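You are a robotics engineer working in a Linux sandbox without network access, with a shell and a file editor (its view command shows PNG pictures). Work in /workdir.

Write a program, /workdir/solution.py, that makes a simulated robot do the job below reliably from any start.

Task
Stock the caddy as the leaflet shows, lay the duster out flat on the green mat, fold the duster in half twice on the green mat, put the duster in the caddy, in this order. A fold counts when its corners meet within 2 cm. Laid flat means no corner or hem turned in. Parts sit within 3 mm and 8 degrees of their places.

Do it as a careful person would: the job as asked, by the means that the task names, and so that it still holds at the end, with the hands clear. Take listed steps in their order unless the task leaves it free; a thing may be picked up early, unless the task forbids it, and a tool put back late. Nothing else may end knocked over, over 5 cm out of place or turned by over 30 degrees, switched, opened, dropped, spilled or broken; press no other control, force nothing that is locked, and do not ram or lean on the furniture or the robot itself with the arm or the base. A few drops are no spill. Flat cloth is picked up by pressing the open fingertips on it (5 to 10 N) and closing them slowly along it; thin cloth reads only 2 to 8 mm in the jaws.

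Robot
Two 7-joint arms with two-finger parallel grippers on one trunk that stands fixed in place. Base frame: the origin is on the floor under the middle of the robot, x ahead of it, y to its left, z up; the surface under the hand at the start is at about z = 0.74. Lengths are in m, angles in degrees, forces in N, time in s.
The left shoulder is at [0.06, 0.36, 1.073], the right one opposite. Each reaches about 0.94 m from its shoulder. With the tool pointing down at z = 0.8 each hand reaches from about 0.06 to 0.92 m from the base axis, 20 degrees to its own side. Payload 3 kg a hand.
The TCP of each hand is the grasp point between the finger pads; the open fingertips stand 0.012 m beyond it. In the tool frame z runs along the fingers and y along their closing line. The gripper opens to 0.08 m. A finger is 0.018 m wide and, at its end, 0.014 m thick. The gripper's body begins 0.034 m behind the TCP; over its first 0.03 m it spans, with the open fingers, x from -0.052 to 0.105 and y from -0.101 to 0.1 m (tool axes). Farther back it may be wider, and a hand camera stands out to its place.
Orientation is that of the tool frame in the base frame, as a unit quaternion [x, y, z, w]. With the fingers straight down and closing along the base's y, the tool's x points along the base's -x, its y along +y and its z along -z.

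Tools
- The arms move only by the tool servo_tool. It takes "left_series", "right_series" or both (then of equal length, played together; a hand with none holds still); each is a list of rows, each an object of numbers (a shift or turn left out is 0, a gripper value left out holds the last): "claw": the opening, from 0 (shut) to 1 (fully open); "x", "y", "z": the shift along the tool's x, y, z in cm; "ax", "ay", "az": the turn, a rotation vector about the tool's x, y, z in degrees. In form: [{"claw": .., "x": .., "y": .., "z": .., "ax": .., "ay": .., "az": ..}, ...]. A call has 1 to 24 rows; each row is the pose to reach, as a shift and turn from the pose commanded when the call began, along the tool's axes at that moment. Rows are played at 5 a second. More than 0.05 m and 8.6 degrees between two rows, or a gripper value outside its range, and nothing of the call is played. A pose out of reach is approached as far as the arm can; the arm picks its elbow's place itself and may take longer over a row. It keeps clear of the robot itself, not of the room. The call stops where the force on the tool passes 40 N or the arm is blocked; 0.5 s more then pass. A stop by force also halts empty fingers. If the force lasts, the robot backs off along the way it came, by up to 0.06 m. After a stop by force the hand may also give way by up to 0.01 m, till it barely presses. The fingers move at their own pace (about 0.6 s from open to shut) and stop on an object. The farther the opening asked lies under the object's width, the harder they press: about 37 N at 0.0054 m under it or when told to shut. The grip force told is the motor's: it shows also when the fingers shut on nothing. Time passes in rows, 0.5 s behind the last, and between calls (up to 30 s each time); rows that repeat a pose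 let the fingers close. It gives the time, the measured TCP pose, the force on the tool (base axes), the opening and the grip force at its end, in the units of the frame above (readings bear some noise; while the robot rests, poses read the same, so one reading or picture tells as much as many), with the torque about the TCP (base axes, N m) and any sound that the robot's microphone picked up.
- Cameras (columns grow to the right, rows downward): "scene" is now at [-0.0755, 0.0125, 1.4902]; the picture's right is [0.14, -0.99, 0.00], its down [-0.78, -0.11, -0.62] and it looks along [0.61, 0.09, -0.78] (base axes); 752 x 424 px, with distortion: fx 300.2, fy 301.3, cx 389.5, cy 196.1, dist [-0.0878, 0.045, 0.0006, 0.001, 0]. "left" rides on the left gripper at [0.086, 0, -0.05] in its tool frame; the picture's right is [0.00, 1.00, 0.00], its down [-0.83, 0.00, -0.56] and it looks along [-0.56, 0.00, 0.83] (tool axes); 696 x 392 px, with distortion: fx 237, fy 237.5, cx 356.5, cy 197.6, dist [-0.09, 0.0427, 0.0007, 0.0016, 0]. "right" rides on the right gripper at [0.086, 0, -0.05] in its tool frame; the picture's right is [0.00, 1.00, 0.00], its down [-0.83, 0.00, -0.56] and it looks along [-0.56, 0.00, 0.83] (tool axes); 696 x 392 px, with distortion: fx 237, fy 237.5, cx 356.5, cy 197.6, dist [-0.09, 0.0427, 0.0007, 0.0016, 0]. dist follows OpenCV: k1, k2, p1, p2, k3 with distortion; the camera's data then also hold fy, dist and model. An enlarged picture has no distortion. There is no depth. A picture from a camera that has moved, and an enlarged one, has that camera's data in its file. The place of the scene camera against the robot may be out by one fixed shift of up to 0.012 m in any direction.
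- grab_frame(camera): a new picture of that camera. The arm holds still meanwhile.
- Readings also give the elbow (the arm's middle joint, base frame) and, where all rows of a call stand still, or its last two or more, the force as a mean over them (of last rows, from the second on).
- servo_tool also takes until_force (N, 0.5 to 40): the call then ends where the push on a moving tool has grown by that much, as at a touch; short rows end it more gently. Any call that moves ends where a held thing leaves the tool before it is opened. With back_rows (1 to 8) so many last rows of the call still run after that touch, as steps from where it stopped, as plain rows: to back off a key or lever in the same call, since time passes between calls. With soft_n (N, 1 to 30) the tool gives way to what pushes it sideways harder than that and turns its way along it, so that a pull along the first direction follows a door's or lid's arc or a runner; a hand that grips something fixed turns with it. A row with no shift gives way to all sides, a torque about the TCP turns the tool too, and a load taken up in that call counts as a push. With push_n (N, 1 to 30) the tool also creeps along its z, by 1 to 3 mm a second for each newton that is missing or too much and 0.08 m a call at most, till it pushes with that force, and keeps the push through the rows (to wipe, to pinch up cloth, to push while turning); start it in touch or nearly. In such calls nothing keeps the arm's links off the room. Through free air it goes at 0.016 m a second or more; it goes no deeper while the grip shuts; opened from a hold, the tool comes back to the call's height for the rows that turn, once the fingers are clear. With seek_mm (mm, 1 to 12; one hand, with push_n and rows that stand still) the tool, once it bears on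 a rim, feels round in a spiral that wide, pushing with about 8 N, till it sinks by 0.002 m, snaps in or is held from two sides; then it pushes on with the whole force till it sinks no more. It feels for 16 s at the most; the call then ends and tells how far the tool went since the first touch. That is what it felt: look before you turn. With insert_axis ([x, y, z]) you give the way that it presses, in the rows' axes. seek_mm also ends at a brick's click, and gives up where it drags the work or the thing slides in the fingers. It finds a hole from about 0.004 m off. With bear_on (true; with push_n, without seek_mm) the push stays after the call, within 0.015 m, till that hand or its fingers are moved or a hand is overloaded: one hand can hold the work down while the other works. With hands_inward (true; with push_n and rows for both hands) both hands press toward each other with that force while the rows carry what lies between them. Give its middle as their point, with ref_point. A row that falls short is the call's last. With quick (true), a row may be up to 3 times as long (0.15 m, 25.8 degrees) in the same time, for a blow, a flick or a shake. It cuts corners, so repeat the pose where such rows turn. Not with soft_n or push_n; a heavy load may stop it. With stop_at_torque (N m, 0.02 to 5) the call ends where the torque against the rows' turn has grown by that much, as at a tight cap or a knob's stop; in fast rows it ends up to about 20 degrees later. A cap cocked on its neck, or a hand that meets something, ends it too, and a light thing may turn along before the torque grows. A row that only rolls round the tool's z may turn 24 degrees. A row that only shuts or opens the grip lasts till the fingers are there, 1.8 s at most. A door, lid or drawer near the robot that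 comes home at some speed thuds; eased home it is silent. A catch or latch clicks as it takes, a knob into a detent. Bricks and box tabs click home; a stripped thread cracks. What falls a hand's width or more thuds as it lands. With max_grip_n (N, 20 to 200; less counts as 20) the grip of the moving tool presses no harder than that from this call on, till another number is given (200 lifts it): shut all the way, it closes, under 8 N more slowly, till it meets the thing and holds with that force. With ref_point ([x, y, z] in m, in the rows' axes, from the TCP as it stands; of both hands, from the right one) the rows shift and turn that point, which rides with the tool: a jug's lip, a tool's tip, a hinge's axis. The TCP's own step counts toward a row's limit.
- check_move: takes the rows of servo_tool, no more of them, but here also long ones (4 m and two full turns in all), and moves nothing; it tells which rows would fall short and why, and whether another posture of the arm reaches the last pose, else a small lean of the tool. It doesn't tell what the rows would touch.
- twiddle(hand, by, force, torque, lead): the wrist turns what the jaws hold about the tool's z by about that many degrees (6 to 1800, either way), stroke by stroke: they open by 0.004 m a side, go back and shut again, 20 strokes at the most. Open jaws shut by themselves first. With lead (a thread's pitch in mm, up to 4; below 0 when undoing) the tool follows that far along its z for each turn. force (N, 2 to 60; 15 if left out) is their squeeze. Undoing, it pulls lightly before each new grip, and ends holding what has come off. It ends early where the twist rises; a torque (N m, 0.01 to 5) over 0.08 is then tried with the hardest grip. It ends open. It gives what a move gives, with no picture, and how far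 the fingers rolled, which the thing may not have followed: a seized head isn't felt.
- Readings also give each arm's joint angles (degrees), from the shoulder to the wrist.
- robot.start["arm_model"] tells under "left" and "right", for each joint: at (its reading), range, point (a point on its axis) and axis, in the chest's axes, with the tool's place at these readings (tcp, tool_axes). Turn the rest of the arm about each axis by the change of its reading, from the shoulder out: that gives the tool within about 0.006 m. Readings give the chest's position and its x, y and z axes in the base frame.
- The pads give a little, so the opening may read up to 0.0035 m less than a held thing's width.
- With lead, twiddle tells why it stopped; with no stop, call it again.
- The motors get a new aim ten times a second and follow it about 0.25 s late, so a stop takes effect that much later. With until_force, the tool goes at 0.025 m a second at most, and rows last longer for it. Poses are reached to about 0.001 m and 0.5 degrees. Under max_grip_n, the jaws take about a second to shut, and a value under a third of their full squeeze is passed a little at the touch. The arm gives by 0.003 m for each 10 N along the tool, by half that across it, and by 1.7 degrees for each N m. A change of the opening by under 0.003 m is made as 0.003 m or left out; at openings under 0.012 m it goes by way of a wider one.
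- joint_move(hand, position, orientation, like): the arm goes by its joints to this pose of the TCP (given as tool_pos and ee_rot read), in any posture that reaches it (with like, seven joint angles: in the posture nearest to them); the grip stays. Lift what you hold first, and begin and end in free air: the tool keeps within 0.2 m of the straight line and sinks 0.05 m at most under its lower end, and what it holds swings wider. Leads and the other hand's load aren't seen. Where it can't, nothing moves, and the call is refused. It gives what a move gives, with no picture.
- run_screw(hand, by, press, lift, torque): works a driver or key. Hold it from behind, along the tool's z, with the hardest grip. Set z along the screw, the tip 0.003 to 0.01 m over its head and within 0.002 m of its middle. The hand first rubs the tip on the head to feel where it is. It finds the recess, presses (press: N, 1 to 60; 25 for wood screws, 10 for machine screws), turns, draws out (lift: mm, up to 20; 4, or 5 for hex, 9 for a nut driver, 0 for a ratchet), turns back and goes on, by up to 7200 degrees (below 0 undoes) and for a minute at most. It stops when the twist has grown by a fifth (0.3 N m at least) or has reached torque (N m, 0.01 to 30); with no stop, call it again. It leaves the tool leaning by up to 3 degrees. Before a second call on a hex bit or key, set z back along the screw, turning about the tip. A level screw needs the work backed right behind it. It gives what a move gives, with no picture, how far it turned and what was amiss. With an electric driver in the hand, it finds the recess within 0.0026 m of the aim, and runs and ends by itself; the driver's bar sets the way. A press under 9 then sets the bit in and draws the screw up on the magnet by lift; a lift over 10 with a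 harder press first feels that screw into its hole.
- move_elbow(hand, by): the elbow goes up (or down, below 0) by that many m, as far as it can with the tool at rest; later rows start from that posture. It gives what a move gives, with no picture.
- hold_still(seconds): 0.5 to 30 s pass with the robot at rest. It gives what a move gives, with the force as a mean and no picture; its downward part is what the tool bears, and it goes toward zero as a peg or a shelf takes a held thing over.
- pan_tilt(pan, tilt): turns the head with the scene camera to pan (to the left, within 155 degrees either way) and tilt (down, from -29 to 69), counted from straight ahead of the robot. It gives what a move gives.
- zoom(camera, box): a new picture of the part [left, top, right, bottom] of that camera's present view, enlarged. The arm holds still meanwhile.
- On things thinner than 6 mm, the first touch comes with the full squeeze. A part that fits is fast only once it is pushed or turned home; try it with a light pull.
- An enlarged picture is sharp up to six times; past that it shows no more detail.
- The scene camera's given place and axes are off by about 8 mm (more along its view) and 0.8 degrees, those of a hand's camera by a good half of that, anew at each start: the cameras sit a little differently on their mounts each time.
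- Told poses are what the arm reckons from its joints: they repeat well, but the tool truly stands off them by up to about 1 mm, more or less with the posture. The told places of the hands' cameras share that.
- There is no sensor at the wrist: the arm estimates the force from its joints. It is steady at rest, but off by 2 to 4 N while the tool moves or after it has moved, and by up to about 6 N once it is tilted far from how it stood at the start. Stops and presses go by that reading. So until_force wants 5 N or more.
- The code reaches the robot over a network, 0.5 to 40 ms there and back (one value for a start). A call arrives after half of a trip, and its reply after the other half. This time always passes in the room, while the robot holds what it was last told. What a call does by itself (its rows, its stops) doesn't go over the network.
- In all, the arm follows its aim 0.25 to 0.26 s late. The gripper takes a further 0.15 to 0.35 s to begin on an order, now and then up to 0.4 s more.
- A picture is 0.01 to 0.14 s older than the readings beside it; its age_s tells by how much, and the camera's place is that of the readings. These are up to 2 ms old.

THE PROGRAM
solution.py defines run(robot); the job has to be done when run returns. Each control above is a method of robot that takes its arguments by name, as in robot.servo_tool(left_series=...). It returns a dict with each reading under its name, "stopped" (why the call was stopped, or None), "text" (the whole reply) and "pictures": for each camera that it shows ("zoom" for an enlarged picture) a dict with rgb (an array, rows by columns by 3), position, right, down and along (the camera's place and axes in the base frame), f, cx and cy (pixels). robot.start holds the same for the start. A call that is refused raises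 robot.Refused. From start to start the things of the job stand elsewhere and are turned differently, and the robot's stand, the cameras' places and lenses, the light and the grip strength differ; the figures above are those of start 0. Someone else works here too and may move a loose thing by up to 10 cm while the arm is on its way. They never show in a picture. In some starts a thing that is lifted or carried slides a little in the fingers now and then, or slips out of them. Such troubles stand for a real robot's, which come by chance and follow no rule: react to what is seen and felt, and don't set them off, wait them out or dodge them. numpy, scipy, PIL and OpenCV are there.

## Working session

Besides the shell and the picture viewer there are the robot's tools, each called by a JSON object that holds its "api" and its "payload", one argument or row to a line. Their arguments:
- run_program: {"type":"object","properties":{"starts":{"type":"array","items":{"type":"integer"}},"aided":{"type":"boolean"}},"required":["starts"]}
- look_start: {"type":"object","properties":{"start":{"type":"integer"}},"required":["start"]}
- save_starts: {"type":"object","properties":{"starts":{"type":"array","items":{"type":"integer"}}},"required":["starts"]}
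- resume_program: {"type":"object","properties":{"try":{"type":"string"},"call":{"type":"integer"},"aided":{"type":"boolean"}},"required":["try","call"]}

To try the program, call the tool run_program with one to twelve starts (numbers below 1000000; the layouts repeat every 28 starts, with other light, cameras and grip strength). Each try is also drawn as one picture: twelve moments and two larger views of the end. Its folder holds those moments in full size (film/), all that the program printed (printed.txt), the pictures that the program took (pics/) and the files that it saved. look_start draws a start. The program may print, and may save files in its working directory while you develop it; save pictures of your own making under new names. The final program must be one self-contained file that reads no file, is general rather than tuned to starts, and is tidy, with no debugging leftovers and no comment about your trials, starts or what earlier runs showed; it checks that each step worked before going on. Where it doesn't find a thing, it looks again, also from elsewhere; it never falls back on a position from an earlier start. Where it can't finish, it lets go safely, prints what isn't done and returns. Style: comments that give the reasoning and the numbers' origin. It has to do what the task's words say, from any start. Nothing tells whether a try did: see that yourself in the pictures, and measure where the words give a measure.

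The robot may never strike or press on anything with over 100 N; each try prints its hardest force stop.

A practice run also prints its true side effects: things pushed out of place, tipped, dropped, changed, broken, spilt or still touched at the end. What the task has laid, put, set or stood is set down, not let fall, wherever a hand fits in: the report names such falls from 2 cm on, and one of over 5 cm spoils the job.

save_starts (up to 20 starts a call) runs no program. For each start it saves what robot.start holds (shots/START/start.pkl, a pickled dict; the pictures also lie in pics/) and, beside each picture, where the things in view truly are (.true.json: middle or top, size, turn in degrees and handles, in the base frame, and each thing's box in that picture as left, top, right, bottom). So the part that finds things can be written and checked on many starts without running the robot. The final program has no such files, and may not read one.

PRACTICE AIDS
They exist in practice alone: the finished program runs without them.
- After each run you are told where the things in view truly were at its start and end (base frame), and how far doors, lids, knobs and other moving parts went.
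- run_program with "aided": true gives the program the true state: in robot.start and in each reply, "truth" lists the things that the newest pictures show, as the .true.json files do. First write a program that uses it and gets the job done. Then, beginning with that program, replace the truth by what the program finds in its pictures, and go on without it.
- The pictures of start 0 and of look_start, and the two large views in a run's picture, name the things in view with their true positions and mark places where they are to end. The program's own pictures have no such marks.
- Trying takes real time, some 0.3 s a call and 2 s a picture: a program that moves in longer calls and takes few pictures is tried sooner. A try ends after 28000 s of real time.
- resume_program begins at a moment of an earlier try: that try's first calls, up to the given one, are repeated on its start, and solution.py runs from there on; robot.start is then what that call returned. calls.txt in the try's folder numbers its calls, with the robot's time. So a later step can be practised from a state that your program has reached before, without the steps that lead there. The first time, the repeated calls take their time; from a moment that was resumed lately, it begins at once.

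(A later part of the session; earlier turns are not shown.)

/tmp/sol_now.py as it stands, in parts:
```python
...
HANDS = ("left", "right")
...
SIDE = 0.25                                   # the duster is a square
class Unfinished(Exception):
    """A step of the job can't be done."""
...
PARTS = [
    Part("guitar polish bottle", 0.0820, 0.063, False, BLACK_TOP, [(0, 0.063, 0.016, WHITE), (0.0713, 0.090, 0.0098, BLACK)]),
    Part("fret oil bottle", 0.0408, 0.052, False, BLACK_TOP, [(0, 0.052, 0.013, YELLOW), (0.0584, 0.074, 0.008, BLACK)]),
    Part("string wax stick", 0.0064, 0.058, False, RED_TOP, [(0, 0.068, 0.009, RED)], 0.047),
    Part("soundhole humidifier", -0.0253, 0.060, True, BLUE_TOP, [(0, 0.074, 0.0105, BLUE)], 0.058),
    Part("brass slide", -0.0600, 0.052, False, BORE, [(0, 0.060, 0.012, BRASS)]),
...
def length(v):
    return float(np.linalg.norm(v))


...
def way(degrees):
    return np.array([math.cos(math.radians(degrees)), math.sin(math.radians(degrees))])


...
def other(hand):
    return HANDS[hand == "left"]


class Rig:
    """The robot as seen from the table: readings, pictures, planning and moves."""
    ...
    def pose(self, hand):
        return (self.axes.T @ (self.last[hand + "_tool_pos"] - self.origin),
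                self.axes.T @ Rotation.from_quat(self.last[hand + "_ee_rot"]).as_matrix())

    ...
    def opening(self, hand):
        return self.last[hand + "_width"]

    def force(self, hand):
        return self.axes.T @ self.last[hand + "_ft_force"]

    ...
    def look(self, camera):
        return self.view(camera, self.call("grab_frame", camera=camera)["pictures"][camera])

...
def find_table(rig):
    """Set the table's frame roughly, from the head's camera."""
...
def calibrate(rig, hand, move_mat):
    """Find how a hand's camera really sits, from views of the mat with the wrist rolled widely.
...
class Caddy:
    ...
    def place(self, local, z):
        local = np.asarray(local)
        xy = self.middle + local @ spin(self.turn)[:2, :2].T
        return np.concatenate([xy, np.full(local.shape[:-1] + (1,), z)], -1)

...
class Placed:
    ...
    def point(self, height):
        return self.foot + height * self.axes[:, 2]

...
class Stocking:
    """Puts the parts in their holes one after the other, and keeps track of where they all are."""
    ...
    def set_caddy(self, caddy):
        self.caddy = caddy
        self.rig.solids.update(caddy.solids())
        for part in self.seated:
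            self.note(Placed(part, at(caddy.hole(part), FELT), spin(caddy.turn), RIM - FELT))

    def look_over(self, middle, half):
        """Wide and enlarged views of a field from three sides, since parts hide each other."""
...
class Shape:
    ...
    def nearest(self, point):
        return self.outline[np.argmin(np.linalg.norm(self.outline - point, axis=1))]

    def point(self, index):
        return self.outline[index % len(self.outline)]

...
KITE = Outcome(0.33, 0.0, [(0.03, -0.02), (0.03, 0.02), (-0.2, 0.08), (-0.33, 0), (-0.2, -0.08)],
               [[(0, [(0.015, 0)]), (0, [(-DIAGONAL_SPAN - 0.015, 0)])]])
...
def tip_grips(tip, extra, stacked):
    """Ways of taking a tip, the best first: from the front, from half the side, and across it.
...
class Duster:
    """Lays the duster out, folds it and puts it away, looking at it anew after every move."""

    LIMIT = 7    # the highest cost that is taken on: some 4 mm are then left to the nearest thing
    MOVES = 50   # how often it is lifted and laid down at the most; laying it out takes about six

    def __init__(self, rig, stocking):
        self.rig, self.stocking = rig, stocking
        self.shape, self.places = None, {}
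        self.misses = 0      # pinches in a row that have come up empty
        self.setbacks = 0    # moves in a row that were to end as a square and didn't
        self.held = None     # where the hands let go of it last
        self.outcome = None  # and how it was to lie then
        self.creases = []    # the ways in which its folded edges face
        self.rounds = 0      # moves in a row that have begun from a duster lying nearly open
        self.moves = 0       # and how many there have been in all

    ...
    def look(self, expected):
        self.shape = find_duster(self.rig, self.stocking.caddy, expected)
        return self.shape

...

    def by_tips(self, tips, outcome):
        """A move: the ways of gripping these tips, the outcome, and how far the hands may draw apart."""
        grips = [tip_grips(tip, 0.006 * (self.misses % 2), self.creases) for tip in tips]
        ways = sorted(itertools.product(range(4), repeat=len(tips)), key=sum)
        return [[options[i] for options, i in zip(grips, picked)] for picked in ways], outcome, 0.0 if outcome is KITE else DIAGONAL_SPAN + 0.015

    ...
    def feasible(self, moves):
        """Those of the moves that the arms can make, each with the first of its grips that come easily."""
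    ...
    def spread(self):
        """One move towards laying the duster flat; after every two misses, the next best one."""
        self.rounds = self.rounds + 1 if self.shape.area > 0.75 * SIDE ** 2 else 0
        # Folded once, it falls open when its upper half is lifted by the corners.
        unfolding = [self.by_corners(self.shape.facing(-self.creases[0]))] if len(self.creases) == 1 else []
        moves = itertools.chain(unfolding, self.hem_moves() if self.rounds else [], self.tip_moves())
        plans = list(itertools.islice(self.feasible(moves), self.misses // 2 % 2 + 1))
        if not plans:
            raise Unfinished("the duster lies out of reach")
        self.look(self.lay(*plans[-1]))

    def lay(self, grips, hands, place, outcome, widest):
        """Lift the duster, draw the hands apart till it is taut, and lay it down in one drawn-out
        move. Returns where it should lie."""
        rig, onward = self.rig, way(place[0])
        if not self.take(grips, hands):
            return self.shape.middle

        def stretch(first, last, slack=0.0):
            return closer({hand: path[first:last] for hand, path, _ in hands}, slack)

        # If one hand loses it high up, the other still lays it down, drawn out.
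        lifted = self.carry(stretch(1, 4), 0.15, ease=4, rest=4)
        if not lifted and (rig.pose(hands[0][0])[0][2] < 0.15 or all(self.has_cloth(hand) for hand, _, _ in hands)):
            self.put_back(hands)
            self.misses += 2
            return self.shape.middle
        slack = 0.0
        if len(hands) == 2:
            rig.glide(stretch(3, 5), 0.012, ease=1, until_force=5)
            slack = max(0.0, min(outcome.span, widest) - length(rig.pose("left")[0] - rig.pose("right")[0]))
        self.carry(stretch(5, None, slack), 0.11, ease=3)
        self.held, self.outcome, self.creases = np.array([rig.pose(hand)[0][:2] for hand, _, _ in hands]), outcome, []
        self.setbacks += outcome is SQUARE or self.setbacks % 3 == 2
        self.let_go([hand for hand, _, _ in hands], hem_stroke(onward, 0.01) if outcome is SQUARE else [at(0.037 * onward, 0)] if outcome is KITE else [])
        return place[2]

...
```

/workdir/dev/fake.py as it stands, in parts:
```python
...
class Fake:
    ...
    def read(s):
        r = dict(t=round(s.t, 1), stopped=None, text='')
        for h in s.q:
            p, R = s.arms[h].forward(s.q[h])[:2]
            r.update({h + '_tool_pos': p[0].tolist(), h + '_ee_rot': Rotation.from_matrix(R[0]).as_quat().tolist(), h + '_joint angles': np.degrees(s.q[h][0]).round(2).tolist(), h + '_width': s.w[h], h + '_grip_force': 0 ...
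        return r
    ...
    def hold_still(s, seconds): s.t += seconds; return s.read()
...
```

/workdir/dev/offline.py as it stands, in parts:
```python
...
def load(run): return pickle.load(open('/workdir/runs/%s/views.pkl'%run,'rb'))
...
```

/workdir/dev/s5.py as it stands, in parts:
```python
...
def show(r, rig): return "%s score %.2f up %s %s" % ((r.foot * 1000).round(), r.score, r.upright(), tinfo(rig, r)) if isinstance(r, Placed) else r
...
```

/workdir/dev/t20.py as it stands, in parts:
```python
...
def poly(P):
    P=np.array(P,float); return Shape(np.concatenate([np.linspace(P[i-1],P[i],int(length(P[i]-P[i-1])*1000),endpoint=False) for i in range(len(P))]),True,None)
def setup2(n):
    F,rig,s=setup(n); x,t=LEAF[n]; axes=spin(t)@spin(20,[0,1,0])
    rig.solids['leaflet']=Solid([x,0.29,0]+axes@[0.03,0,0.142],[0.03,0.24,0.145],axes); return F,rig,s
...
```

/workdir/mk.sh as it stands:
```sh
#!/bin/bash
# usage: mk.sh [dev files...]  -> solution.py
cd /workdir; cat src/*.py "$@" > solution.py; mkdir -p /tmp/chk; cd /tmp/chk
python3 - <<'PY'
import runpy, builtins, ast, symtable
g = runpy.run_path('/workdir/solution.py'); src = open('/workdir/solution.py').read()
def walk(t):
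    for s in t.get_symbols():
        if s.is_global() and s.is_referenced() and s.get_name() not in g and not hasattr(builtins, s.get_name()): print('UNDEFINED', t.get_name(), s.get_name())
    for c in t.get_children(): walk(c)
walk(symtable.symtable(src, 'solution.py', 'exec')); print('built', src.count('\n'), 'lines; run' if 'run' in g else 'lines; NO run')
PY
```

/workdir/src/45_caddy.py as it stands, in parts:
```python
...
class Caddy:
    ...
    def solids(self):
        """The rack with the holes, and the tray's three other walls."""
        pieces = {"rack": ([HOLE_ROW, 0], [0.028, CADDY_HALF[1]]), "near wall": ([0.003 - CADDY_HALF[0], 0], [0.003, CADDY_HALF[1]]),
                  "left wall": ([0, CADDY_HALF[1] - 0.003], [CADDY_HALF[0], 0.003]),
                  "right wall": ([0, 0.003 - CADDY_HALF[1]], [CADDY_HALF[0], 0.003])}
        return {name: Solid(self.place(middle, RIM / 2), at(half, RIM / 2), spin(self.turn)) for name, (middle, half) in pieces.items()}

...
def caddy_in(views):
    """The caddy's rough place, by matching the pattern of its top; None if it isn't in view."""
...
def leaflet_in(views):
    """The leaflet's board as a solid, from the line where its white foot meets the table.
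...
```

```bash
cd /workdir; grep -l "resumed(" dev/*.py | xargs ls -t | head -3; f=$(grep -l "resumed(" dev/*.py | grep -v dbg | xargs ls -t | head -1); cat $f | head -70; echo ======; sed -n 1,45p src/40_table.py; grep -n "class Stocking" -A62 src/55_stock.py; grep -n "def follow_caddy" -A16 src/55_stock.py; sed -n 107,137p src/30_arm.py
```

```text
dev/dbg.py
dev/c0.py
SHOTS = []
def snap(rig, h, tag, half=0.04, centre=None):
    p = rig.pose(h)[0] if centre is None else centre
    v = rig.zoom(rig.look(h), at(p, p[2] - 0.012) + half * np.array([[x, y, 0] for x in (-1, 1) for y in (-1, 1)]))
    im = np.ascontiguousarray(v.rgb.astype(np.uint8)[:, :, ::-1]); s = min(400 / im.shape[1], 226 / im.shape[0]); im = cv2.resize(im, None, fx=s, fy=s, interpolation=cv2.INTER_AREA)
    im = np.clip(255 * (im / 255.) ** 0.75, 0, 255).astype(np.uint8)
    cv2.putText(im, tag, (3, 14), 0, .5, (0, 0, 0), 3); cv2.putText(im, tag, (3, 14), 0, .5, (0, 255, 255), 1); SHOTS.append(im)
def save_sheet(cols=4):
    if not SHOTS: return
    out = np.zeros((226 * -(-len(SHOTS) // cols), 400 * cols, 3), np.uint8)
    for k, i in enumerate(SHOTS): out[k // cols * 226:k // cols * 226 + i.shape[0], k % cols * 400:k % cols * 400 + i.shape[1]] = i[:226, :400]
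    cv2.imwrite("sheet.png", out)
def st(rig, h, tag):
    L = rig.last; log("  %-10s t %.1f" % (tag, L["t"]), (rig.pose(h)[0] * 1000).round(1), "F", rig.force(h).round(1), "M", (rig.axes.T @ L[h + "_moment"]).round(2), "w %.1f g %.0f" % (L[h + "_width"] * 1000, L[h + "_grip_force"]))
def setup(robot, start=0):
    rig = Rig(resumed(robot, start)); rig.set_frame(np.array([0.437, 0.017, 0.74]), np.eye(3)); return rig
def press(rig, h, steps, force, **k):
    """steps: (shift vector, opening)"""
    p, R = rig.pose(h)
    return rig.play({h: [(p + s, R, w) for s, w in steps]}, push_n=force, **k)
def tilted(side, inward, tilt): return spin(-tilt, np.cross(UP, inward)) @ downward(side)
def topview(rig, h, tag, c=(-0.07, 0, 0), half=0.15):
    look_from(rig, [h], np.array(c, float), 0.3, leans=(22,), opening=FULL_OPENING); snap(rig, h, tag, half, np.array(c) + 0.012 * UP); gaps(rig, tag)
def scrape(rig, h, edge, inward, side, w0, out, tilt, force, tag, n=5):
    """outer finger starts `out` outside the edge; the tool slides inward while it shuts"""
    R = tilted(side, inward, tilt); g = edge + inward * (w0 / 2 - out); z = MAT_TOP + TIP + (w0 / 2 + 0.014) * math.sin(math.radians(tilt))
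    rig.travel(h, (at(g, 0.06), R), opening=w0); rig.glide({h: [(at(g, z + 0.003), R)]}, 0.1)
    rows = [(0 * UP, w0)] * 4 + [(inward * w0 / 2 * (i - 1) / n, w0 * (1 - i / n)) for i in range(1, n + 1)] + [(inward * w0 / 2, 0)] * 3
    press(rig, h, rows, force); rig.set_opening([h], 0, 2); st(rig, h, tag + " shut"); snap(rig, h, tag + " shut"); gaps(rig, "shut")
    return rig.pose(h)[0]
======

# --------------------------------------------------------------------------------- the table

def mat_in(view):
    """Middle and heading of the mat in a picture of the room, or None."""
    step = 0.004
    grid = level_grid([0.5, 0], [0.55, 0.9], MAT_TOP, step)
    rgb, seen = view.colours(grid)
    green = ndimage.binary_opening(seen & (greenness(rgb) > 0.1 * rgb.sum(-1)), iterations=2)
    for blob in itertools.islice(blobs(green), 3):
        corners = cv2.boxPoints(cv2.minAreaRect(grid[blob][:, :2].astype(np.float32))).astype(float)
        sides = corners[1] - corners[0], corners[2] - corners[1]
        if all(0.28 < length(side) < 0.38 for side in sides) and blob.sum() * step ** 2 > 0.06:
            # Of the mat's four headings, the table's x is the one that points away from the robot.
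            middle = corners.mean(0)
            return middle, heading(middle) + wrap(heading(sides[0]) - heading(middle), 90)
    return None


def find_table(rig):
    """Set the table's frame roughly, from the head's camera."""
    found = mat_in(rig.view("scene", rig.robot.start["pictures"]["scene"]))
    for pan in (0, 30, -30, 60, -60):
        if found:
            break
        for hand in HANDS:
            rig.park(hand)
        rig.call("pan_tilt", pan=pan, tilt=52)
        found = mat_in(rig.look("scene"))
    if not found:
        raise Unfinished("the green mat is nowhere to be seen")
    rig.shift_frame(at(found[0], 0), found[1])
    keep_out(rig)


def keep_out(rig):
    """Behind the table stands the wall, and the benches to either side carry other people's work
    and leaflets; on the right it is an amplifier, low at its near corner. Until the caddy's half of
    the table has been looked at, it counts as full up to the height of the tallest part."""
    rig.solids.update({"wall": block([0.47, 0.6], [-1.5, 1.5], 1.5),
                       "chassis": block([0.106, 0.47], [-1.5, -0.225], 0.05),
                       "valves": block([0.09, 0.47], [-1.5, -0.29], 0.16),
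                       "transformer": block([0.18, 0.47], [-1.5, -0.23], 0.13),
                       "right leaflet": block([0.29, 0.47], [-1.5, -0.2], 0.275),
                       "left bench": block([-0.2, 0.47], [0.56, 1.5], 0.05),
5:class Stocking:
6-    """Puts the parts in their holes one after the other, and keeps track of where they all are."""
7-
8-    FIELD = np.array([0.04, 0.37]), np.array([0.24, 0.19])   # middle and half size of the caddy's part of the table
9-    SURE, PLAIN = 0.3, 0.45                                  # scores of find_part: the least that is believed, and one beyond doubt
10-    SLIDE = 0.025                                            # how far a part can slide down the pads and still be held
11-    HOME = 0.015                                             # a part that is this deep in its hole drops the rest of the way
12-    CARRY = 0.1                                              # m/s: slow enough for a part that slips to land on its foot
13-
14-    def __init__(self, rig, hand):
15-        self.rig, self.hand = rig, hand
16-        self.caddy, self.places, self.seated = None, {}, []
17-        self.held = None    # the part in the hand, in the tool's frame
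18-        self.grips = None   # the tool's axes and the posture for taking that part, and for putting it in
19-        self.duds = []      # what has looked faintly like a part and has turned out to be none
20-        self.failed = []    # the tool's poses with which a part couldn't be seen or gripped
21-
22-    def run(self):
23-        self.survey()
24-        for _ in range(30):
25-            if not self.empty():
26-                return
27-            part = self.empty()[0]
28-            if part.name not in self.places:
29-                self.search(part)
30-            expected = self.places[part.name]
31-            placed = self.approach(expected)
32-            if placed is None:
33-                self.distrust(expected)
34-                done = self.forget(part)
35-            elif not placed.upright():
36-                done = self.stand_up(placed)
37-            elif placed.sunk > 0.01 and length(placed.foot[:2] - self.caddy.hole(part)[:2]) < 0.004:
38-                done = self.check_seat(part)
39-            else:
40-                done = self.take(placed) and self.insert(part) and self.check_seat(part)
41-            if not done:
42-                self.survey()
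43-        raise Unfinished("the %s won't go into its hole" % self.empty()[0].name)
44-
45-    # What is where.
46-
47-    def empty(self):
48-        return [part for part in PARTS if part not in self.seated]
49-
50-    def note(self, placed):
51-        self.places[placed.part.name] = placed
52-        self.rig.solids.update(placed.solids())
53-
54-    def forget(self, part):
55-        self.places.pop(part.name, None)
56-        for i in range(len(part.sections)):
57-            self.rig.solids.pop((part.name, i), None)
58-
59-    def distrust(self, placed):
60-        if placed.score < self.PLAIN and not placed.upright():
61-            self.duds.append(placed)
62-
63-    def others(self, part):
64-        """The solids in which the part can't be."""
65-        places = [placed for placed in self.places.values() if placed.part != part] + [dud for dud in self.duds if dud.part == part]
66-        return [solid for placed in places for solid in placed.solids().values()]
67-
106:    def follow_caddy(self):
107-        """Look whether the caddy, with no empty hole left to measure it by, has been moved."""
108-        view = look_from(self.rig, [self.hand], at(self.caddy.middle, 0), 0.42, opening=FULL_OPENING)
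109-        caddy = caddy_in([view])
110-        if caddy and (length(caddy.middle - self.caddy.middle) > 0.008 or abs(caddy.turn - self.caddy.turn) > 4):
111-            self.set_caddy(caddy)
112-
113-    def search(self, part):
114-        """Look for a part that the survey has missed: again, and then wherever it may have rolled."""
115-        found, half = [], np.array([0.2, 0.18])
116-        for middle in np.array([[0, 0.02], [-0.08, 0.4], [0.16, 0.38], [0.28, 0.05], [0, 0.62]]):
117-            found += filter(None, [self.best_place(part, self.look_over(middle, half - 0.03)[1], middle, half)])
118-            if found and found[-1].score > self.PLAIN:
119-                break
120-        if not found:
121-            raise Unfinished("the %s can't be found" % part.name)
122-        self.note(max(found, key=lambda placed: placed.score))
class Rig:
    """The robot as seen from the table: readings, pictures, planning and moves."""

    def __init__(self, robot):
        self.robot, self.last = robot, robot.start
        self.mounts = {hand: np.zeros(6) for hand in HANDS}   # each camera's shift and turn off its told place
        self.greys = {camera: np.full(3, 140.0) for camera in HANDS + ("scene",)}
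        self.loads = {hand: np.zeros((0, 3)) for hand in HANDS}   # points of what a hand holds, in its frame
        self.solids = {}
        self.set_frame(np.array([0, 0, TABLE_HEIGHT]), np.eye(3))

    def set_frame(self, origin, axes):
        self.origin, self.axes = origin, axes
        start = self.robot.start
        chest = axes.T @ (start["chest position"] - origin), axes.T @ np.transpose(start["chest axes"])
        self.arms = {hand: Arm(start["arm_model"][hand], *chest) for hand in HANDS}

    def shift_frame(self, shift, turn):
        self.set_frame(self.origin + self.axes @ shift, self.axes @ spin(turn))

    def call(self, name, **arguments):
        try:
            reply = getattr(self.robot, name)(**arguments)
        except self.robot.Refused as refusal:
            return {"stopped": "refused: %s" % refusal}
        if "left_tool_pos" in reply:
            self.last = reply
        return reply

    # Readings and pictures.
```

{"api": "save_starts", "payload": {
  "starts": [102]
}}

```text
shots/102: start.pkl, pics/000_scene.true.json, pics/000_right.true.json, pics/000_left.true.json
```

```bash
cd /workdir; python3 - <<'E'
p='src/65_duster.py'; s=open(p).read()
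def rep(a,b):
    global s
    assert s.count(a)==1,a
    s=s.replace(a,b)
rep("MOVES = 50   # how","MOVES = 100  # how")
rep("""        self.setbacks = 0    # moves in a row that were to end as a square and didn't
""","""        self.stalls = 0      # moves in a row in which it hasn't even been lifted
        self.setbacks = 0    # moves in a row that were to end as a square and didn't
""")
rep('''    def by_tips(self, tips, outcome):
''','''    def ridge_moves(self):
        """Where its edges won't be held, a ridge further in serves to lay it down differently. Each
        tip has its turn, lest the hands keep coming back to a hard bunch."""
        tips = self.shape.tips(self.held)
        for k in range(len(tips)):
            yield [[grip] for grip in tip_grips(tips[(k + self.stalls) % len(tips)], 0.01, True)], KITE, 0.0

    def by_tips(self, tips, outcome):
''')
rep('''        """One move towards laying the duster flat; after every two misses, the next best one."""
''','''        """One move towards laying the duster flat; after every two misses, the next best one.
        Once both have been tried twice in vain, any way of lifting it is welcome."""
''')
rep('''        plans = list(itertools.islice(self.feasible(moves), self.misses // 2 % 2 + 1))
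''','''        plans = list(itertools.islice(self.feasible(self.ridge_moves()), 1)) if self.stalls >= 4 and not self.rounds else []
        plans = plans or list(itertools.islice(self.feasible(moves), self.misses // 2 % 2 + 1))
''')
rep('''        rig, onward = self.rig, way(place[0])
        if not self.take''','''        rig, onward = self.rig, way(place[0])
        self.stalls += 1
        if not self.take''')
rep('''        slack = 0.0
        if len(hands) == 2:''','''        slack, self.stalls = 0.0, 0
        if len(hands) == 2:''')
open(p,'w').write(s)
E
diff src_bak_088/65_duster.py src/65_duster.py; cmp solution.py /tmp/sol_now.py && cp solution.py solution_088.py.bak
```

```text
102c102
<     MOVES = 50   # how often it is lifted and laid down at the most; laying it out takes about six
---
>     MOVES = 100  # how often it is lifted and laid down at the most; laying it out takes about six
107a108
>         self.stalls = 0      # moves in a row in which it hasn't even been lifted
335a337,343
>     def ridge_moves(self):
>         """Where its edges won't be held, a ridge further in serves to lay it down differently. Each
>         tip has its turn, lest the hands keep coming back to a hard bunch."""
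>         tips = self.shape.tips(self.held)
>         for k in range(len(tips)):
>             yield [[grip] for grip in tip_grips(tips[(k + self.stalls) % len(tips)], 0.01, True)], KITE, 0.0
> 
356c364,365
<         """One move towards laying the duster flat; after every two misses, the next best one."""
---
>         """One move towards laying the duster flat; after every two misses, the next best one.
>         Once both have been tried twice in vain, any way of lifting it is welcome."""
361c370,371
<         plans = list(itertools.islice(self.feasible(moves), self.misses // 2 % 2 + 1))
---
>         plans = list(itertools.islice(self.feasible(self.ridge_moves()), 1)) if self.stalls >= 4 and not self.rounds else []
>         plans = plans or list(itertools.islice(self.feasible(moves), self.misses // 2 % 2 + 1))
369a380
>         self.stalls += 1
382c393
<         slack = 0.0
---
>         slack, self.stalls = 0.0, 0
```

```bash
cd /workdir; sed -n 68,105p src/55_stock.py; sed -n 45,50p src/40_table.py; grep -n "def check_seat" -A26 src/55_stock.py; cat dev/t20.py | head -30; sed -n 610,640p runs/088_start102/calls.txt | grep -n zoom; grep zoom runs/088_start102/calls.txt | tail -34 | head -12
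```

```text
    def set_caddy(self, caddy):
        self.caddy = caddy
        self.rig.solids.update(caddy.solids())
        for part in self.seated:
            self.note(Placed(part, at(caddy.hole(part), FELT), spin(caddy.turn), RIM - FELT))

    def look_over(self, middle, half):
        """Wide and enlarged views of a field from three sides, since parts hide each other."""
        wide, enlarged = [], []
        corners = [at(middle + half * [x, y], z) for x in (-1, 1) for y in (-1, 1) for z in (0, 0.09)]
        for side in (-90, 180, 90):
            wide.append(look_from(self.rig, [self.hand], at(middle, 0.02), 0.42, side + np.arange(-30, 31, 15), (0, 10), FULL_OPENING))
            enlarged.append(self.rig.zoom(wide[-1], corners))
        return wide, enlarged

    def best_place(self, part, views, middle, half):
        """Upright if it is plainly seen so; else upright or fallen, whichever fits better."""
        placed = find_part(part, views, self.caddy, middle, half, self.others(part))
        if placed.score < 0.6:
            fallen = find_part(part, views, self.caddy, middle, half, self.others(part), fallen=True)
            placed = fallen if fallen.score > 1.15 * placed.score else placed
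        return placed if placed.score > self.SURE else None

    def survey(self):
        rig = self.rig
        wide, enlarged = self.look_over(self.FIELD[0], self.FIELD[1] - 0.03)
        rig.solids["leaflet"] = leaflet_in(wide) or rig.solids["leaflet"]
        self.set_caddy(locate_caddy(rig, self.hand, wide, self.empty()))
        # A part that has been stood on the mat is out of these views, and keeps its place.
        sought = [part for part in self.empty() if part.name not in self.places or self.places[part.name].foot[1] > MAT_HALF[1]]
        for part in sought:
            self.forget(part)
        for part in sought:
            placed = self.best_place(part, enlarged, *self.FIELD)
            if placed:
                self.note(placed)
        rig.solids.pop("unseen", None)

                       "left bench": block([-0.2, 0.47], [0.56, 1.5], 0.05),
                       "left leaflet": block([0.25, 0.47], [0.56, 1.5], 0.275),
                       "leaflet": block([0.185, 0.47], [0.05, 0.53], 0.275),
                       "unseen": block([-0.2, 0.47], [0.18, 0.56], 0.1)})


303:    def check_seat(self, part):
304-        """See that the part stands in its hole, all the way down."""
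305-        rig = self.rig
306-        expected = Placed(part, at(self.caddy.hole(part), FELT), spin(self.caddy.turn), RIM - FELT)
307-        view = rig.zoom(rig.look(self.hand), expected.hull(0.01))
308-        fitted = fit_part(expected, [view], np.diag([0.002, 0.002, 0.002, 0, 0, 0])[:3])
309-        if fitted.score < 0.5 or length(fitted.foot - expected.foot) > 0.005:
310-            return False
311-        self.seated.append(part)
312-        self.set_caddy(self.caddy)
313-        return True
314-
315-    # A part that has fallen over or is held badly is stood on the mat, and taken anew from there.
316-
317-    def put_down(self, part):
318-        rig, hand = self.rig, self.hand
319-        foot = np.array([-0.05, 0.08, MAT_TOP])
320-        p, R = self.tool_for(foot)
321-        rig.travel(hand, (p + 0.03 * UP, R), speed=self.CARRY)
322-        self.set_on_foot(part, foot)
323-
324-    def set_on_foot(self, part, foot):
325-        """Lower the held part till it touches, open, and draw the fingers back along themselves."""
326-        rig, hand = self.rig, self.hand
327-        if not self.holds(part):
328-            return self.let_go(part)
329-        rig.glide({hand: [self.tool_for(foot + 0.012 * UP)]}, 0.05)
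exec(open('/workdir/dev/t21.py').read().split("if __name__")[0])
LEAF={0:(.278,-2),2:(.236,-5),8:(.222,-3),7:(.264,-1),14:(.266,0),15:(.28,-3),23:(.262,-1),4:(.276,-1),22:(.236,-3),19:(.23,4),1:(.238,3),3:(.248,0)}
def poly(P):
    P=np.array(P,float); return Shape(np.concatenate([np.linspace(P[i-1],P[i],int(length(P[i]-P[i-1])*1000),endpoint=False) for i in range(len(P))]),True,None)
def setup2(n):
    F,rig,s=setup(n); x,t=LEAF[n]; axes=spin(t)@spin(20,[0,1,0])
    rig.solids['leaflet']=Solid([x,0.29,0]+axes@[0.03,0,0.142],[0.03,0.24,0.145],axes); return F,rig,s
S.closeup=lambda *a: None; S.gaps=lambda *a: None
for n in map(int,sys.argv[1:]):
    F,rig,s=setup2(n); d=Duster(rig,s)
    d.look=lambda e: None; d.unmoved=lambda *a: True; d.has_cloth=lambda h: True
    _c=d.plan_lay; LAST=[None]; rig.n=0; os.chdir('/tmp')
    if hasattr(S,'LAST'): S.LAST.update(im=np.zeros((300,300,3),np.uint8),K=np.random.rand(4,3))
    def ch(g,o,sp):
        t=time.time(); r=_c(g,o,sp); LAST[0]=r[1] or LAST[0]
        print('   plan',o.hang,'cost %.1f'%r[0],r[1] and (r[1][0],r[1][2].round(3).tolist(),round(float(r[1][3]),1)),[(h,(path[0][0][:2]*1000).round().tolist(),round(heading(path[0][1][:,0])),(path[-1][0][:2]*1000).round().tolist()) for h,path,q in r[2] or []],'%.1fs'%(time.time()-t)); return r
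    d.plan_lay=ch; print(n)
    _f=d.fold
    def pf(choices,*a):
        costs = d.rate([[stations(grip, steps) for grip, steps in moves] for moves, _, _ in choices])[0]
        print("   fold", [(int(i), choices[i][1][-1].round(1).tolist(), round(float(costs[i]), 1), round(float(choices[i][2]), 1)) for i in np.argsort(costs + [c[2] for c in choices])[:3]]); return _f(choices,*a)
    d.fold=pf
    def put(P): P=np.array(P)@np.array([way(LAST[0][0]),way(LAST[0][0]+90)])+LAST[0][1]; d.shape=poly(P)
    def half():
        C=d.shape.corners; f=-d.creases[-1]; d.shape=poly(C+np.maximum(0,(d.shape.middle-C)@f)[:,None]*f-(SIDE/4*f if len(d.creases)==1 else 0))
    try:
        SQ=np.array(SQUARE.outline)[[0,1,3,2]]
        d.shape=poly([[.2,-.02],[.25,-.1],[.38,-.08],[.33,.04]]); d.spread()
        put([(0.023, 0), (-0.1,0.03),(-0.25, 0.07), (-0.325, 0), (-0.26, -0.06)]); d.spread()
        put([(0,-.175),(0,.175),(-.175,0)]); d.curl=.009; d.peel(); d.spread()
23:632 1298.3 s zoom
474 938.2 s zoom
490 973.1 s zoom
515 1025.7 s zoom
532 1060.2 s zoom
556 1113.7 s zoom
583 1177.9 s zoom
607 1233.3 s zoom
632 1298.3 s zoom
651 1342.2 s zoom
672 1397.8 s zoom
694 1454.2 s zoom
719 1507.2 s zoom
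```

```bash
cd /workdir; ./mk.sh | tail -1; cat > dev/t80.py <<'E'
src=open('/workdir/dev/t20.py').read().split("for n in map")[0]; exec(src)
os.chdir('/tmp')
F,rig,s=setup2(7); d=Duster(rig,s); rig.n=0; d.has_cloth=lambda h: False; d.look=lambda e: None
d.shape=poly([[-.15,-.16],[-.02,-.13],[.09,.06],[.05,.1],[-.1,0]]); d.held=np.array([[-.14,-.15]]); d.outcome=KITE
_l=d.lay
def l(g,h,p,o,w): print(d.stalls,d.misses,o.hang,[(x.point.round(3).tolist(),x.edge) for x in g]); return _l(g,h,p,o,w)
d.lay=l
for i in range(7): d.spread()
d.has_cloth=lambda h: True; d.spread(); print(d.stalls)
E
timeout 100 python3 dev/t80.py 2>&1 | tail -12
cat > dev/r2.py <<'E'

# ======================================================================= development only
import pickle, time, calendar
np.set_printoptions(precision=3, suppress=True, linewidth=200)
STOP = calendar.timegm((2026, 12, 26, 23, 12, 0))
def run(robot):
    T0 = time.time()
    s0 = pickle.load(open("/workdir/shots/102/start.pkl", "rb")); r = robot.hold_still(seconds=0.5)
    class Wrap:
        def __getattr__(s, n): return getattr(robot, n)
    w = Wrap(); w.start = dict(r, arm_model=s0["arm_model"], pictures=s0["pictures"])
    rig = Rig(w); t0 = r["t"]; find_table(rig)
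    hand = min(HANDS, key=lambda each: length(rig.arms[each].shoulder[:2] - Stocking.FIELD[0]))
    calibrate(rig, hand, True); st = Stocking(rig, hand); st.seated = list(PARTS)
    wide, _ = st.look_over(st.FIELD[0], st.FIELD[1] - 0.03)
    rig.solids["leaflet"] = leaflet_in(wide) or rig.solids["leaflet"]
    st.set_caddy(caddy_in(wide)); rig.solids.pop("unseen")
    calibrate(rig, other(hand), False)
    d = Duster(rig, st); d.look([-0.05, -0.05])
    d.held, d.outcome = np.array([d.shape.nearest([-0.17, -0.18])]), KITE
    def wrapped(name, show):
        f = getattr(d, name)
        def g(*a, **k):
            if name == "look" and (rig.last["t"] > t0 + 1150 or time.time() > T0 + 780 or 0 < time.time() - STOP < 7200): raise Unfinished("guard")
            out = f(*a, **k); print("%.0f/%.0f" % (rig.last["t"], time.time() - T0), name, show(out, *a)); return out
        setattr(d, name, g)
    _so = rig.set_opening
    def so(hands, o, rows=4):
        out = _so(hands, o, rows)
        if o == 0: print("      shut", [(h, rig.pose(h)[0] * 1000, rig.force(h).round(1), rig.opening(h)) for h in hands])
        return out
    rig.set_opening = so
    wrapped("pinch", lambda o, h, g, low: (o, h, g.point, g.edge, rig.opening(h)))
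    wrapped("carry", lambda o, p, *a: (o, [(h, rig.pose(h)[0], rig.opening(h)) for h in p]))
    wrapped("lay", lambda o, g, h, p, oc, w: (oc.hang, "stalls", d.stalls, "misses", d.misses))
    wrapped("look", lambda o, e: ("area %.2f" % (o.area / SIDE ** 2), o.middle, o.lengths))
    for n in ("mend", "fold_twice", "put_away"): wrapped(n, lambda o: o)
    try:
        d.run(); print("DONE")
    except Unfinished as e: print("stop:", e)
E
python3 -c "import calendar;print(calendar.timegm((2026,12,26,23,12,0)))"; grep -n "def caddy_in" -A6 src/45_caddy.py; ./mk.sh dev/r2.py
```

```text
built 2457 lines; run
0 0 0.19 [([-0.133, -0.144], True), ([0.048, 0.077], True)]
1 1 0.19 [([-0.128, -0.14], True), ([0.047, 0.071], True)]
2 2 0.19 [([-0.133, -0.144], True), ([0.067, 0.057], True)]
3 3 0.19 [([-0.128, -0.14], True), ([0.061, 0.056], True)]
4 4 0.33 [([0.045, 0.05], False)]
5 5 0.33 [([-0.06, -0.03], False)]
6 6 0.33 [([-0.113, -0.126], False)]
7 7 0.33 [([-0.05, -0.09], False)]
0
1798326720
56:def caddy_in(views):
57-    """The caddy's rough place, by matching the pattern of its top; None if it isn't in view."""
58-    step = 0.003
59-    grid = level_grid([0.03, 0.25], [0.33, 0.42], RIM, step)
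60-    total, count = np.zeros((2,) + grid.shape[:2], np.float32)
61-    for view in views:
62-        rgb, seen = view.colours(grid)
UNDEFINED top side
UNDEFINED top x
UNDEFINED top y
built 2497 lines; run
```

{"api": "resume_program", "payload": {
  "try": "088_start102",
  "call": 672
}}

```text
start 102: the program ran to its end; ended at 1464 s after 39 calls; force stops 6, the hardest at 45 N; side effects: none; picture: runs/090_start102/film.png
truly, at the start (base frame, m): graphite tube middle [0.581, 0.59, 0.767], turned -61.0 degrees; brass slide middle [0.402, 0.614, 0.77], turned 157.0 degrees; fret oil bottle middle [0.334, 0.585, 0.777], turned -121.0 degrees; string wax stick middle [0.474, 0.556, 0.774], turned -105.0 degrees; guitar polish bottle middle [0.652, 0.409, 0.785], turned -37.0 degrees; soundhole humidifier middle [0.634, 0.48, 0.777], turned -180.0 degrees; duster middle [0.709, 0.076, 0.756], its own corners [[0.634, 0.108, 0.741], [0.621, 0.023, 0.755], [0.793, 0.101, 0.741], [0.71, 0.161, 0.743]], 28% lying open; green mat top [0.437, 0.117, 0.742], turned 90.0 degrees; caddy top [0.422, 0.423, 0.746], turned 90.0 degrees; caddy middle [0.447, 0.423, 0.755], turned -90.0 degrees; burnt valve middle [0.585, -0.222, 0.829], turned -90.0 degrees; thumb nut middle [0.585, -0.26, 0.886], turned -90.0 degrees; retainer bar middle [0.585, -0.26, 0.874], turned -90.0 degrees; pickup cover middle [0.417, 0.768, 0.751], turned -90.0 degrees; pole piece middle [0.547, 0.744, 0.76], turned -90.0 degrees; pole piece middle [0.547, 0.777, 0.76], turned -90.0 degrees
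truly, at the end (base frame, m): graphite tube middle [0.547, 0.332, 0.773], turned -77.0 degrees; brass slide middle [0.547, 0.364, 0.776], turned 128.0 degrees; fret oil bottle middle [0.547, 0.464, 0.783], turned -76.0 degrees; string wax stick middle [0.547, 0.431, 0.78], turned -119.0 degrees; guitar polish bottle middle [0.547, 0.505, 0.791], turned -22.0 degrees; soundhole humidifier middle [0.547, 0.398, 0.783], turned -91.0 degrees; duster middle [0.381, 0.114, 0.751], its own corners [[0.485, 0.24, 0.743], [0.348, 0.135, 0.743], [0.28, 0.004, 0.743], [0.349, 0.142, 0.744]], 39% lying open; green mat top [0.437, 0.117, 0.742], turned 90.0 degrees; caddy top [0.422, 0.423, 0.746], turned 90.0 degrees; pickup cover middle [0.417, 0.768, 0.751], turned -90.0 degrees; pole piece middle [0.547, 0.81, 0.76], turned -90.0 degrees; maple spacer middle [0.579, 0.918, 0.758], turned -90.0 degrees; pole piece middle [0.547, 0.777, 0.76], turned -90.0 degrees; pickup parts board middle [0.567, 0.918, 0.747], turned -90.0 degrees; pole piece middle [0.597, 0.843, 0.76], turned -90.0 degrees; pole piece middle [0.547, 0.744, 0.76], turned -90.0 degrees
stop: guard
```

```bash
cd /workdir; python3 - <<'E'
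p='dev/r2.py'; s=open(p).read()
s=s.replace("23, 12, 0","23, 24, 0")
s=s.replace("    d = Duster(rig, st); d.look([-0.05, -0.05])\n","""    d = Duster(rig, st); d.look([-0.05, -0.05]); d.stalls = 3
    _call = rig.call
    def call(name, **k):
        if time.time() > STOP + 45: raise Unfinished("guard in a move")
        return _call(name, **k)
    rig.call = call
""")
s=s.replace("time.time() > T0 + 780","time.time() > T0 + 420")
open(p,'w').write(s)
E
./mk.sh dev/r2.py | tail -1
```

```text
built 2502 lines; run
```

{"api": "resume_program", "payload": {
  "try": "088_start102",
  "call": 672
}}

```text
start 102: the program ran to its end; ended at 1745 s after 192 calls; force stops 5, the hardest at 54 N; side effects: none; picture: runs/091_start102/film.png
truly, at the start (base frame, m): graphite tube middle [0.581, 0.59, 0.767], turned -61.0 degrees; brass slide middle [0.402, 0.614, 0.77], turned 157.0 degrees; fret oil bottle middle [0.334, 0.585, 0.777], turned -121.0 degrees; string wax stick middle [0.474, 0.556, 0.774], turned -105.0 degrees; guitar polish bottle middle [0.652, 0.409, 0.785], turned -37.0 degrees; soundhole humidifier middle [0.634, 0.48, 0.777], turned -180.0 degrees; duster middle [0.709, 0.076, 0.756], its own corners [[0.634, 0.108, 0.741], [0.621, 0.023, 0.755], [0.793, 0.101, 0.741], [0.71, 0.161, 0.743]], 28% lying open; green mat top [0.437, 0.117, 0.742], turned 90.0 degrees; caddy top [0.422, 0.423, 0.746], turned 90.0 degrees; caddy middle [0.447, 0.423, 0.755], turned -90.0 degrees; burnt valve middle [0.585, -0.222, 0.829], turned -90.0 degrees; thumb nut middle [0.585, -0.26, 0.886], turned -90.0 degrees; retainer bar middle [0.585, -0.26, 0.874], turned -90.0 degrees; pickup cover middle [0.417, 0.768, 0.751], turned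 -90.0 degrees; pole piece middle [0.547, 0.744, 0.76], turned -90.0 degrees; pole piece middle [0.547, 0.777, 0.76], turned -90.0 degrees
truly, at the end (base frame, m): graphite tube middle [0.547, 0.332, 0.773], turned -77.0 degrees; brass slide middle [0.547, 0.364, 0.776], turned 128.0 degrees; fret oil bottle middle [0.547, 0.464, 0.783], turned -76.0 degrees; string wax stick middle [0.547, 0.431, 0.78], turned -119.0 degrees; guitar polish bottle middle [0.547, 0.505, 0.791], turned -22.0 degrees; soundhole humidifier middle [0.547, 0.398, 0.783], turned -91.0 degrees; duster middle [0.277, 0.036, 0.72], its own corners [[0.385, 0.051, 0.743], [0.305, -0.03, 0.743], [0.245, 0.036, 0.564], [0.287, 0.015, 0.747]], 21% lying open; green mat top [0.437, 0.117, 0.742], turned 90.0 degrees; caddy top [0.422, 0.423, 0.746], turned 90.0 degrees; pickup cover middle [0.417, 0.768, 0.751], turned -90.0 degrees; black coil middle [0.389, 1.068, 0.746], turned -90.0 degrees; pole piece middle [0.547, 0.81, 0.76], turned -90.0 degrees; cream coil middle [0.445, 1.068, 0.746], turned -90.0 degrees; maple spacer middle [0.579, 0.918, 0.758], turned -90.0 degrees; pole piece middle [0.547, 0.777, 0.76], turned -90.0 degrees; burnt valve middle [0.585, -0.222, 0.829], turned -90.0 degrees
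)])
1572/206 lay (0.33, 'stalls', 0, 'misses', 0)
1574/209 look ('area 0.16', array([-0.13 , -0.013]), array([0.096, 0.179, 0.072, 0.085]))
1574/209 mend False
      shut [('right', array([-160.976,  -60.745,   15.7  ]), array([0.5, 0.1, 8.1]), 0.0)]
1588/225 pinch (False, 'right', array([-0.162, -0.062]), True, 0.0)
1593/232 lay (0.33, 'stalls', 1, 'misses', 1)
1595/235 look ('area 0.17', array([-0.13 , -0.013]), array([0.108, 0.176, 0.065, 0.094]))
      shut [('right', array([-158.577,  -56.845,   15.9  ]), array([-0.3,  0.4,  8.1]), 0.0)]
1613/264 pinch (False, 'right', array([-0.158, -0.057]), True, 0.0)
1618/272 lay (0.33, 'stalls', 2, 'misses', 2)
1620/275 look ('area 0.18', array([-0.13 , -0.012]), array([0.108, 0.175, 0.067, 0.093]))
      shut [('right', array([-149.873,  -70.642,   15.6  ]), array([ 1. , -0.1,  5.6]), 0.0018)]
1633/291 pinch (True, 'right', array([-0.15 , -0.071]), True, 0.0018)
1637/303 carry (False, [('right', array([-0.156, -0.113,  0.284]), 0.0)])
1644/309 carry (False, [('right', array([0.106, 0.104, 0.02 ]), 0.0)])
1649/311 lay (0.33, 'stalls', 0, 'misses', 0)
1652/314 look ('area 0.21', array([-0.125, -0.078]), array([0.172, 0.072, 0.187, 0.087]))
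1652/314 mend False
      shut [('right', array([-190.457, -120.255,   13.5  ]), array([-0.8,  0.2,  3.8]), 0.0)]
1664/333 pinch (False, 'right', array([-0.191, -0.12 ]), True, 0.0)
1669/340 lay (0.33, 'stalls', 1, 'misses', 1)
1672/344 look ('area 0.19', array([-0.118, -0.073]), array([0.077, 0.197, 0.093, 0.137]))
      shut [('right', array([-165.362, -102.047,   15.7  ]), array([-0.8,  1.2,  6.9]), 0.0021)]
1685/365 pinch (True, 'right', array([-0.166, -0.103]), True, 0.0021)
1689/377 carry (False, [('right', array([-0.164, -0.157,  0.365]), 0.0)])
1696/384 carry (False, [('right', array([0.105, 0.106, 0.021]), 0.0)])
1701/387 lay (0.33, 'stalls', 0, 'misses', 0)
1703/390 look ('area 0.17', array([-0.12 , -0.091]), array([0.126, 0.103, 0.148, 0.082]))
1703/390 mend False
      shut [('right', array([-165.354, -127.847,   16.1  ]), array([-0.5,  1.5,  6.4]), 0.0)]
1716/412 pinch (False, 'right', array([-0.167, -0.129]), True, 0.0)
1720/420 lay (0.33, 'stalls', 1, 'misses', 1)
1722/426 look ('area 0.19', array([-0.13, -0.09]), array([0.099, 0.184, 0.108, 0.087]))
      shut [('right', array([-159.853, -131.645,   15.7  ]), array([0.5, 1.2, 7.2]), 0.0)]
1740/458 pinch (False, 'right', array([-0.161, -0.133]), True, 0.0)
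1745/468 lay (0.33, 'stalls', 2, 'misses', 2)
stop: guard
```

```bash
cd /workdir; mkdir -p src_try_091 && cp src/* src_try_091/; cp src_bak_088/* src/; ./mk.sh | tail -1; cmp solution.py runs/088_start100/solution.py && echo "solution.py == tested batch file"; head -22 runs/091_start102/printed.txt | cut -c1-170
```

```text
built 2446 lines; run
solution.py == tested batch file
1466/57 look ('area 0.40', array([-0.05 ,  0.016]), array([0.153, 0.317, 0.097, 0.198]))
1466/57 mend False
      shut [('right', array([-136.662, -104.838,   16.6  ]), array([-0.8,  0.8,  3.9]), 0.0018)]
1493/82 pinch (True, 'right', array([-0.138, -0.106]), True, 0.0018)
      shut [('left', array([ 42.472, 102.52 ,  15.7  ]), array([ 3.3, -1.1,  3. ]), 0.0016)]
1501/95 pinch (True, 'left', array([0.041, 0.102]), True, 0.0016)
1502/99 carry (False, [('right', array([-0.14 , -0.101,  0.048]), 0.0016), ('left', array([0.038, 0.104, 0.034]), 0.0016)])
1508/105 lay (0.19, 'stalls', 4, 'misses', 2)
1517/111 look ('area 0.39', array([-0.051,  0.01 ]), array([0.146, 0.311, 0.1  , 0.22 ]))
      shut [('right', array([-78.503,  22.781,  16.2  ]), array([-1.3,  0.4,  5.9]), 0.0026)]
1530/130 pinch (True, 'right', array([-0.08 ,  0.022]), False, 0.0026)
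1533/139 carry (False, [('right', array([-0.102, -0.033,  0.212]), 0.0023)])
1542/157 lay (0.33, 'stalls', 5, 'misses', 2)
1544/160 look ('area 0.16', array([-0.096, -0.022]), array([0.109, 0.111, 0.088, 0.115]))
      shut [('right', array([-110.894,   -4.729,   18.   ]), array([-1.3, -1.9, 10.3]), 0.0039)]
1556/183 pinch (True, 'right', array([-0.111, -0.005]), False, 0.0039)
1560/198 carry (False, [('right', array([-0.157, -0.153,  0.365]), 0.0)])
1567/204 carry (False, [('right', array([0.106, 0.106, 0.021]), 0.0)])
1572/206 lay (0.33, 'stalls', 0, 'misses', 0)
1574/209 look ('area 0.16', array([-0.13 , -0.013]), array([0.096, 0.179, 0.072, 0.085]))
1574/209 mend False
      shut [('right', array([-160.976,  -60.745,   15.7  ]), array([0.5, 0.1, 8.1]), 0.0)]
```

View /workdir/runs/091_start102/film.png

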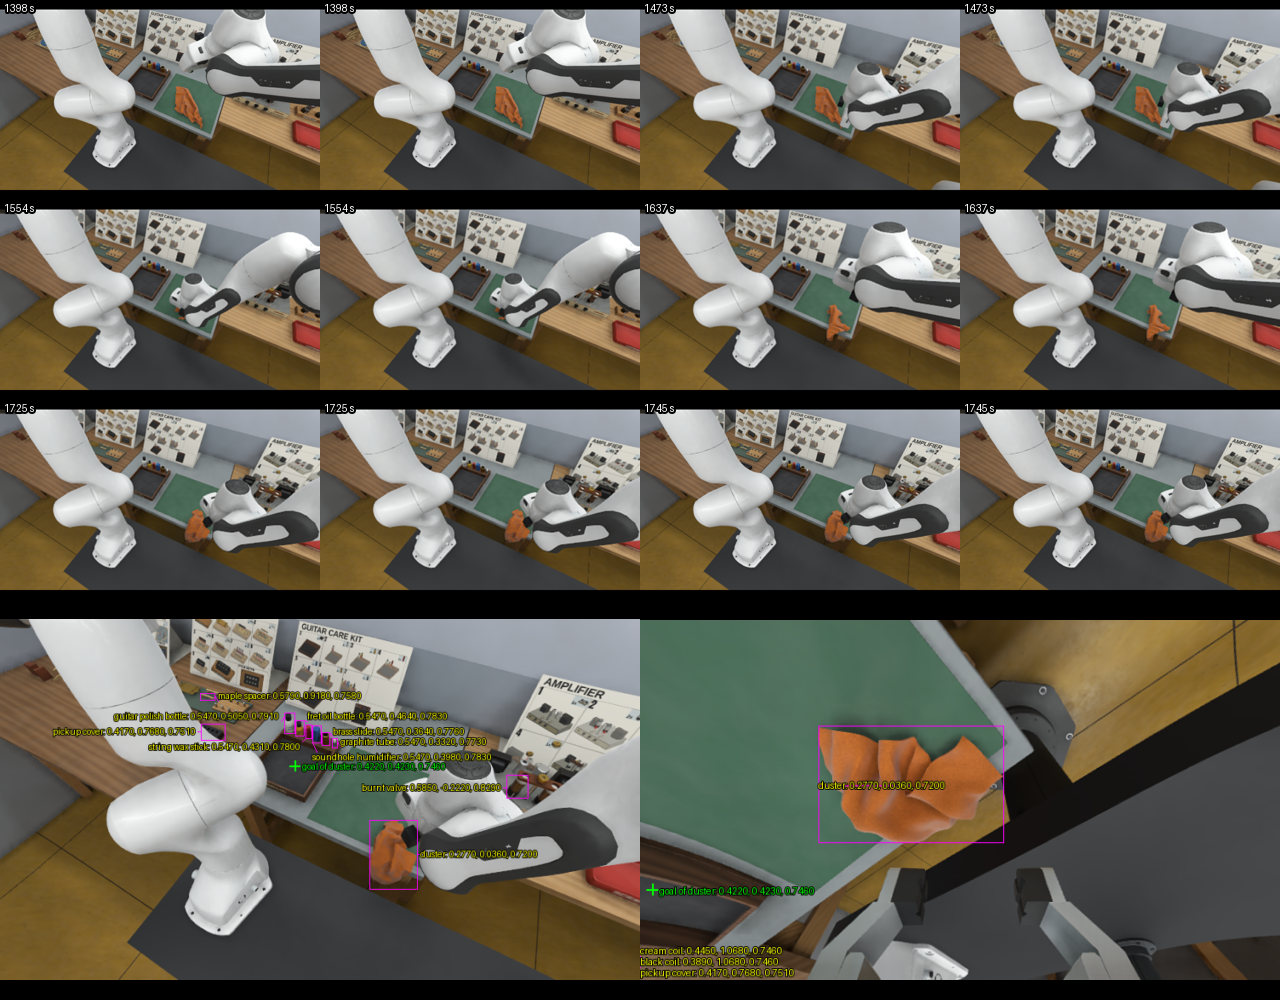

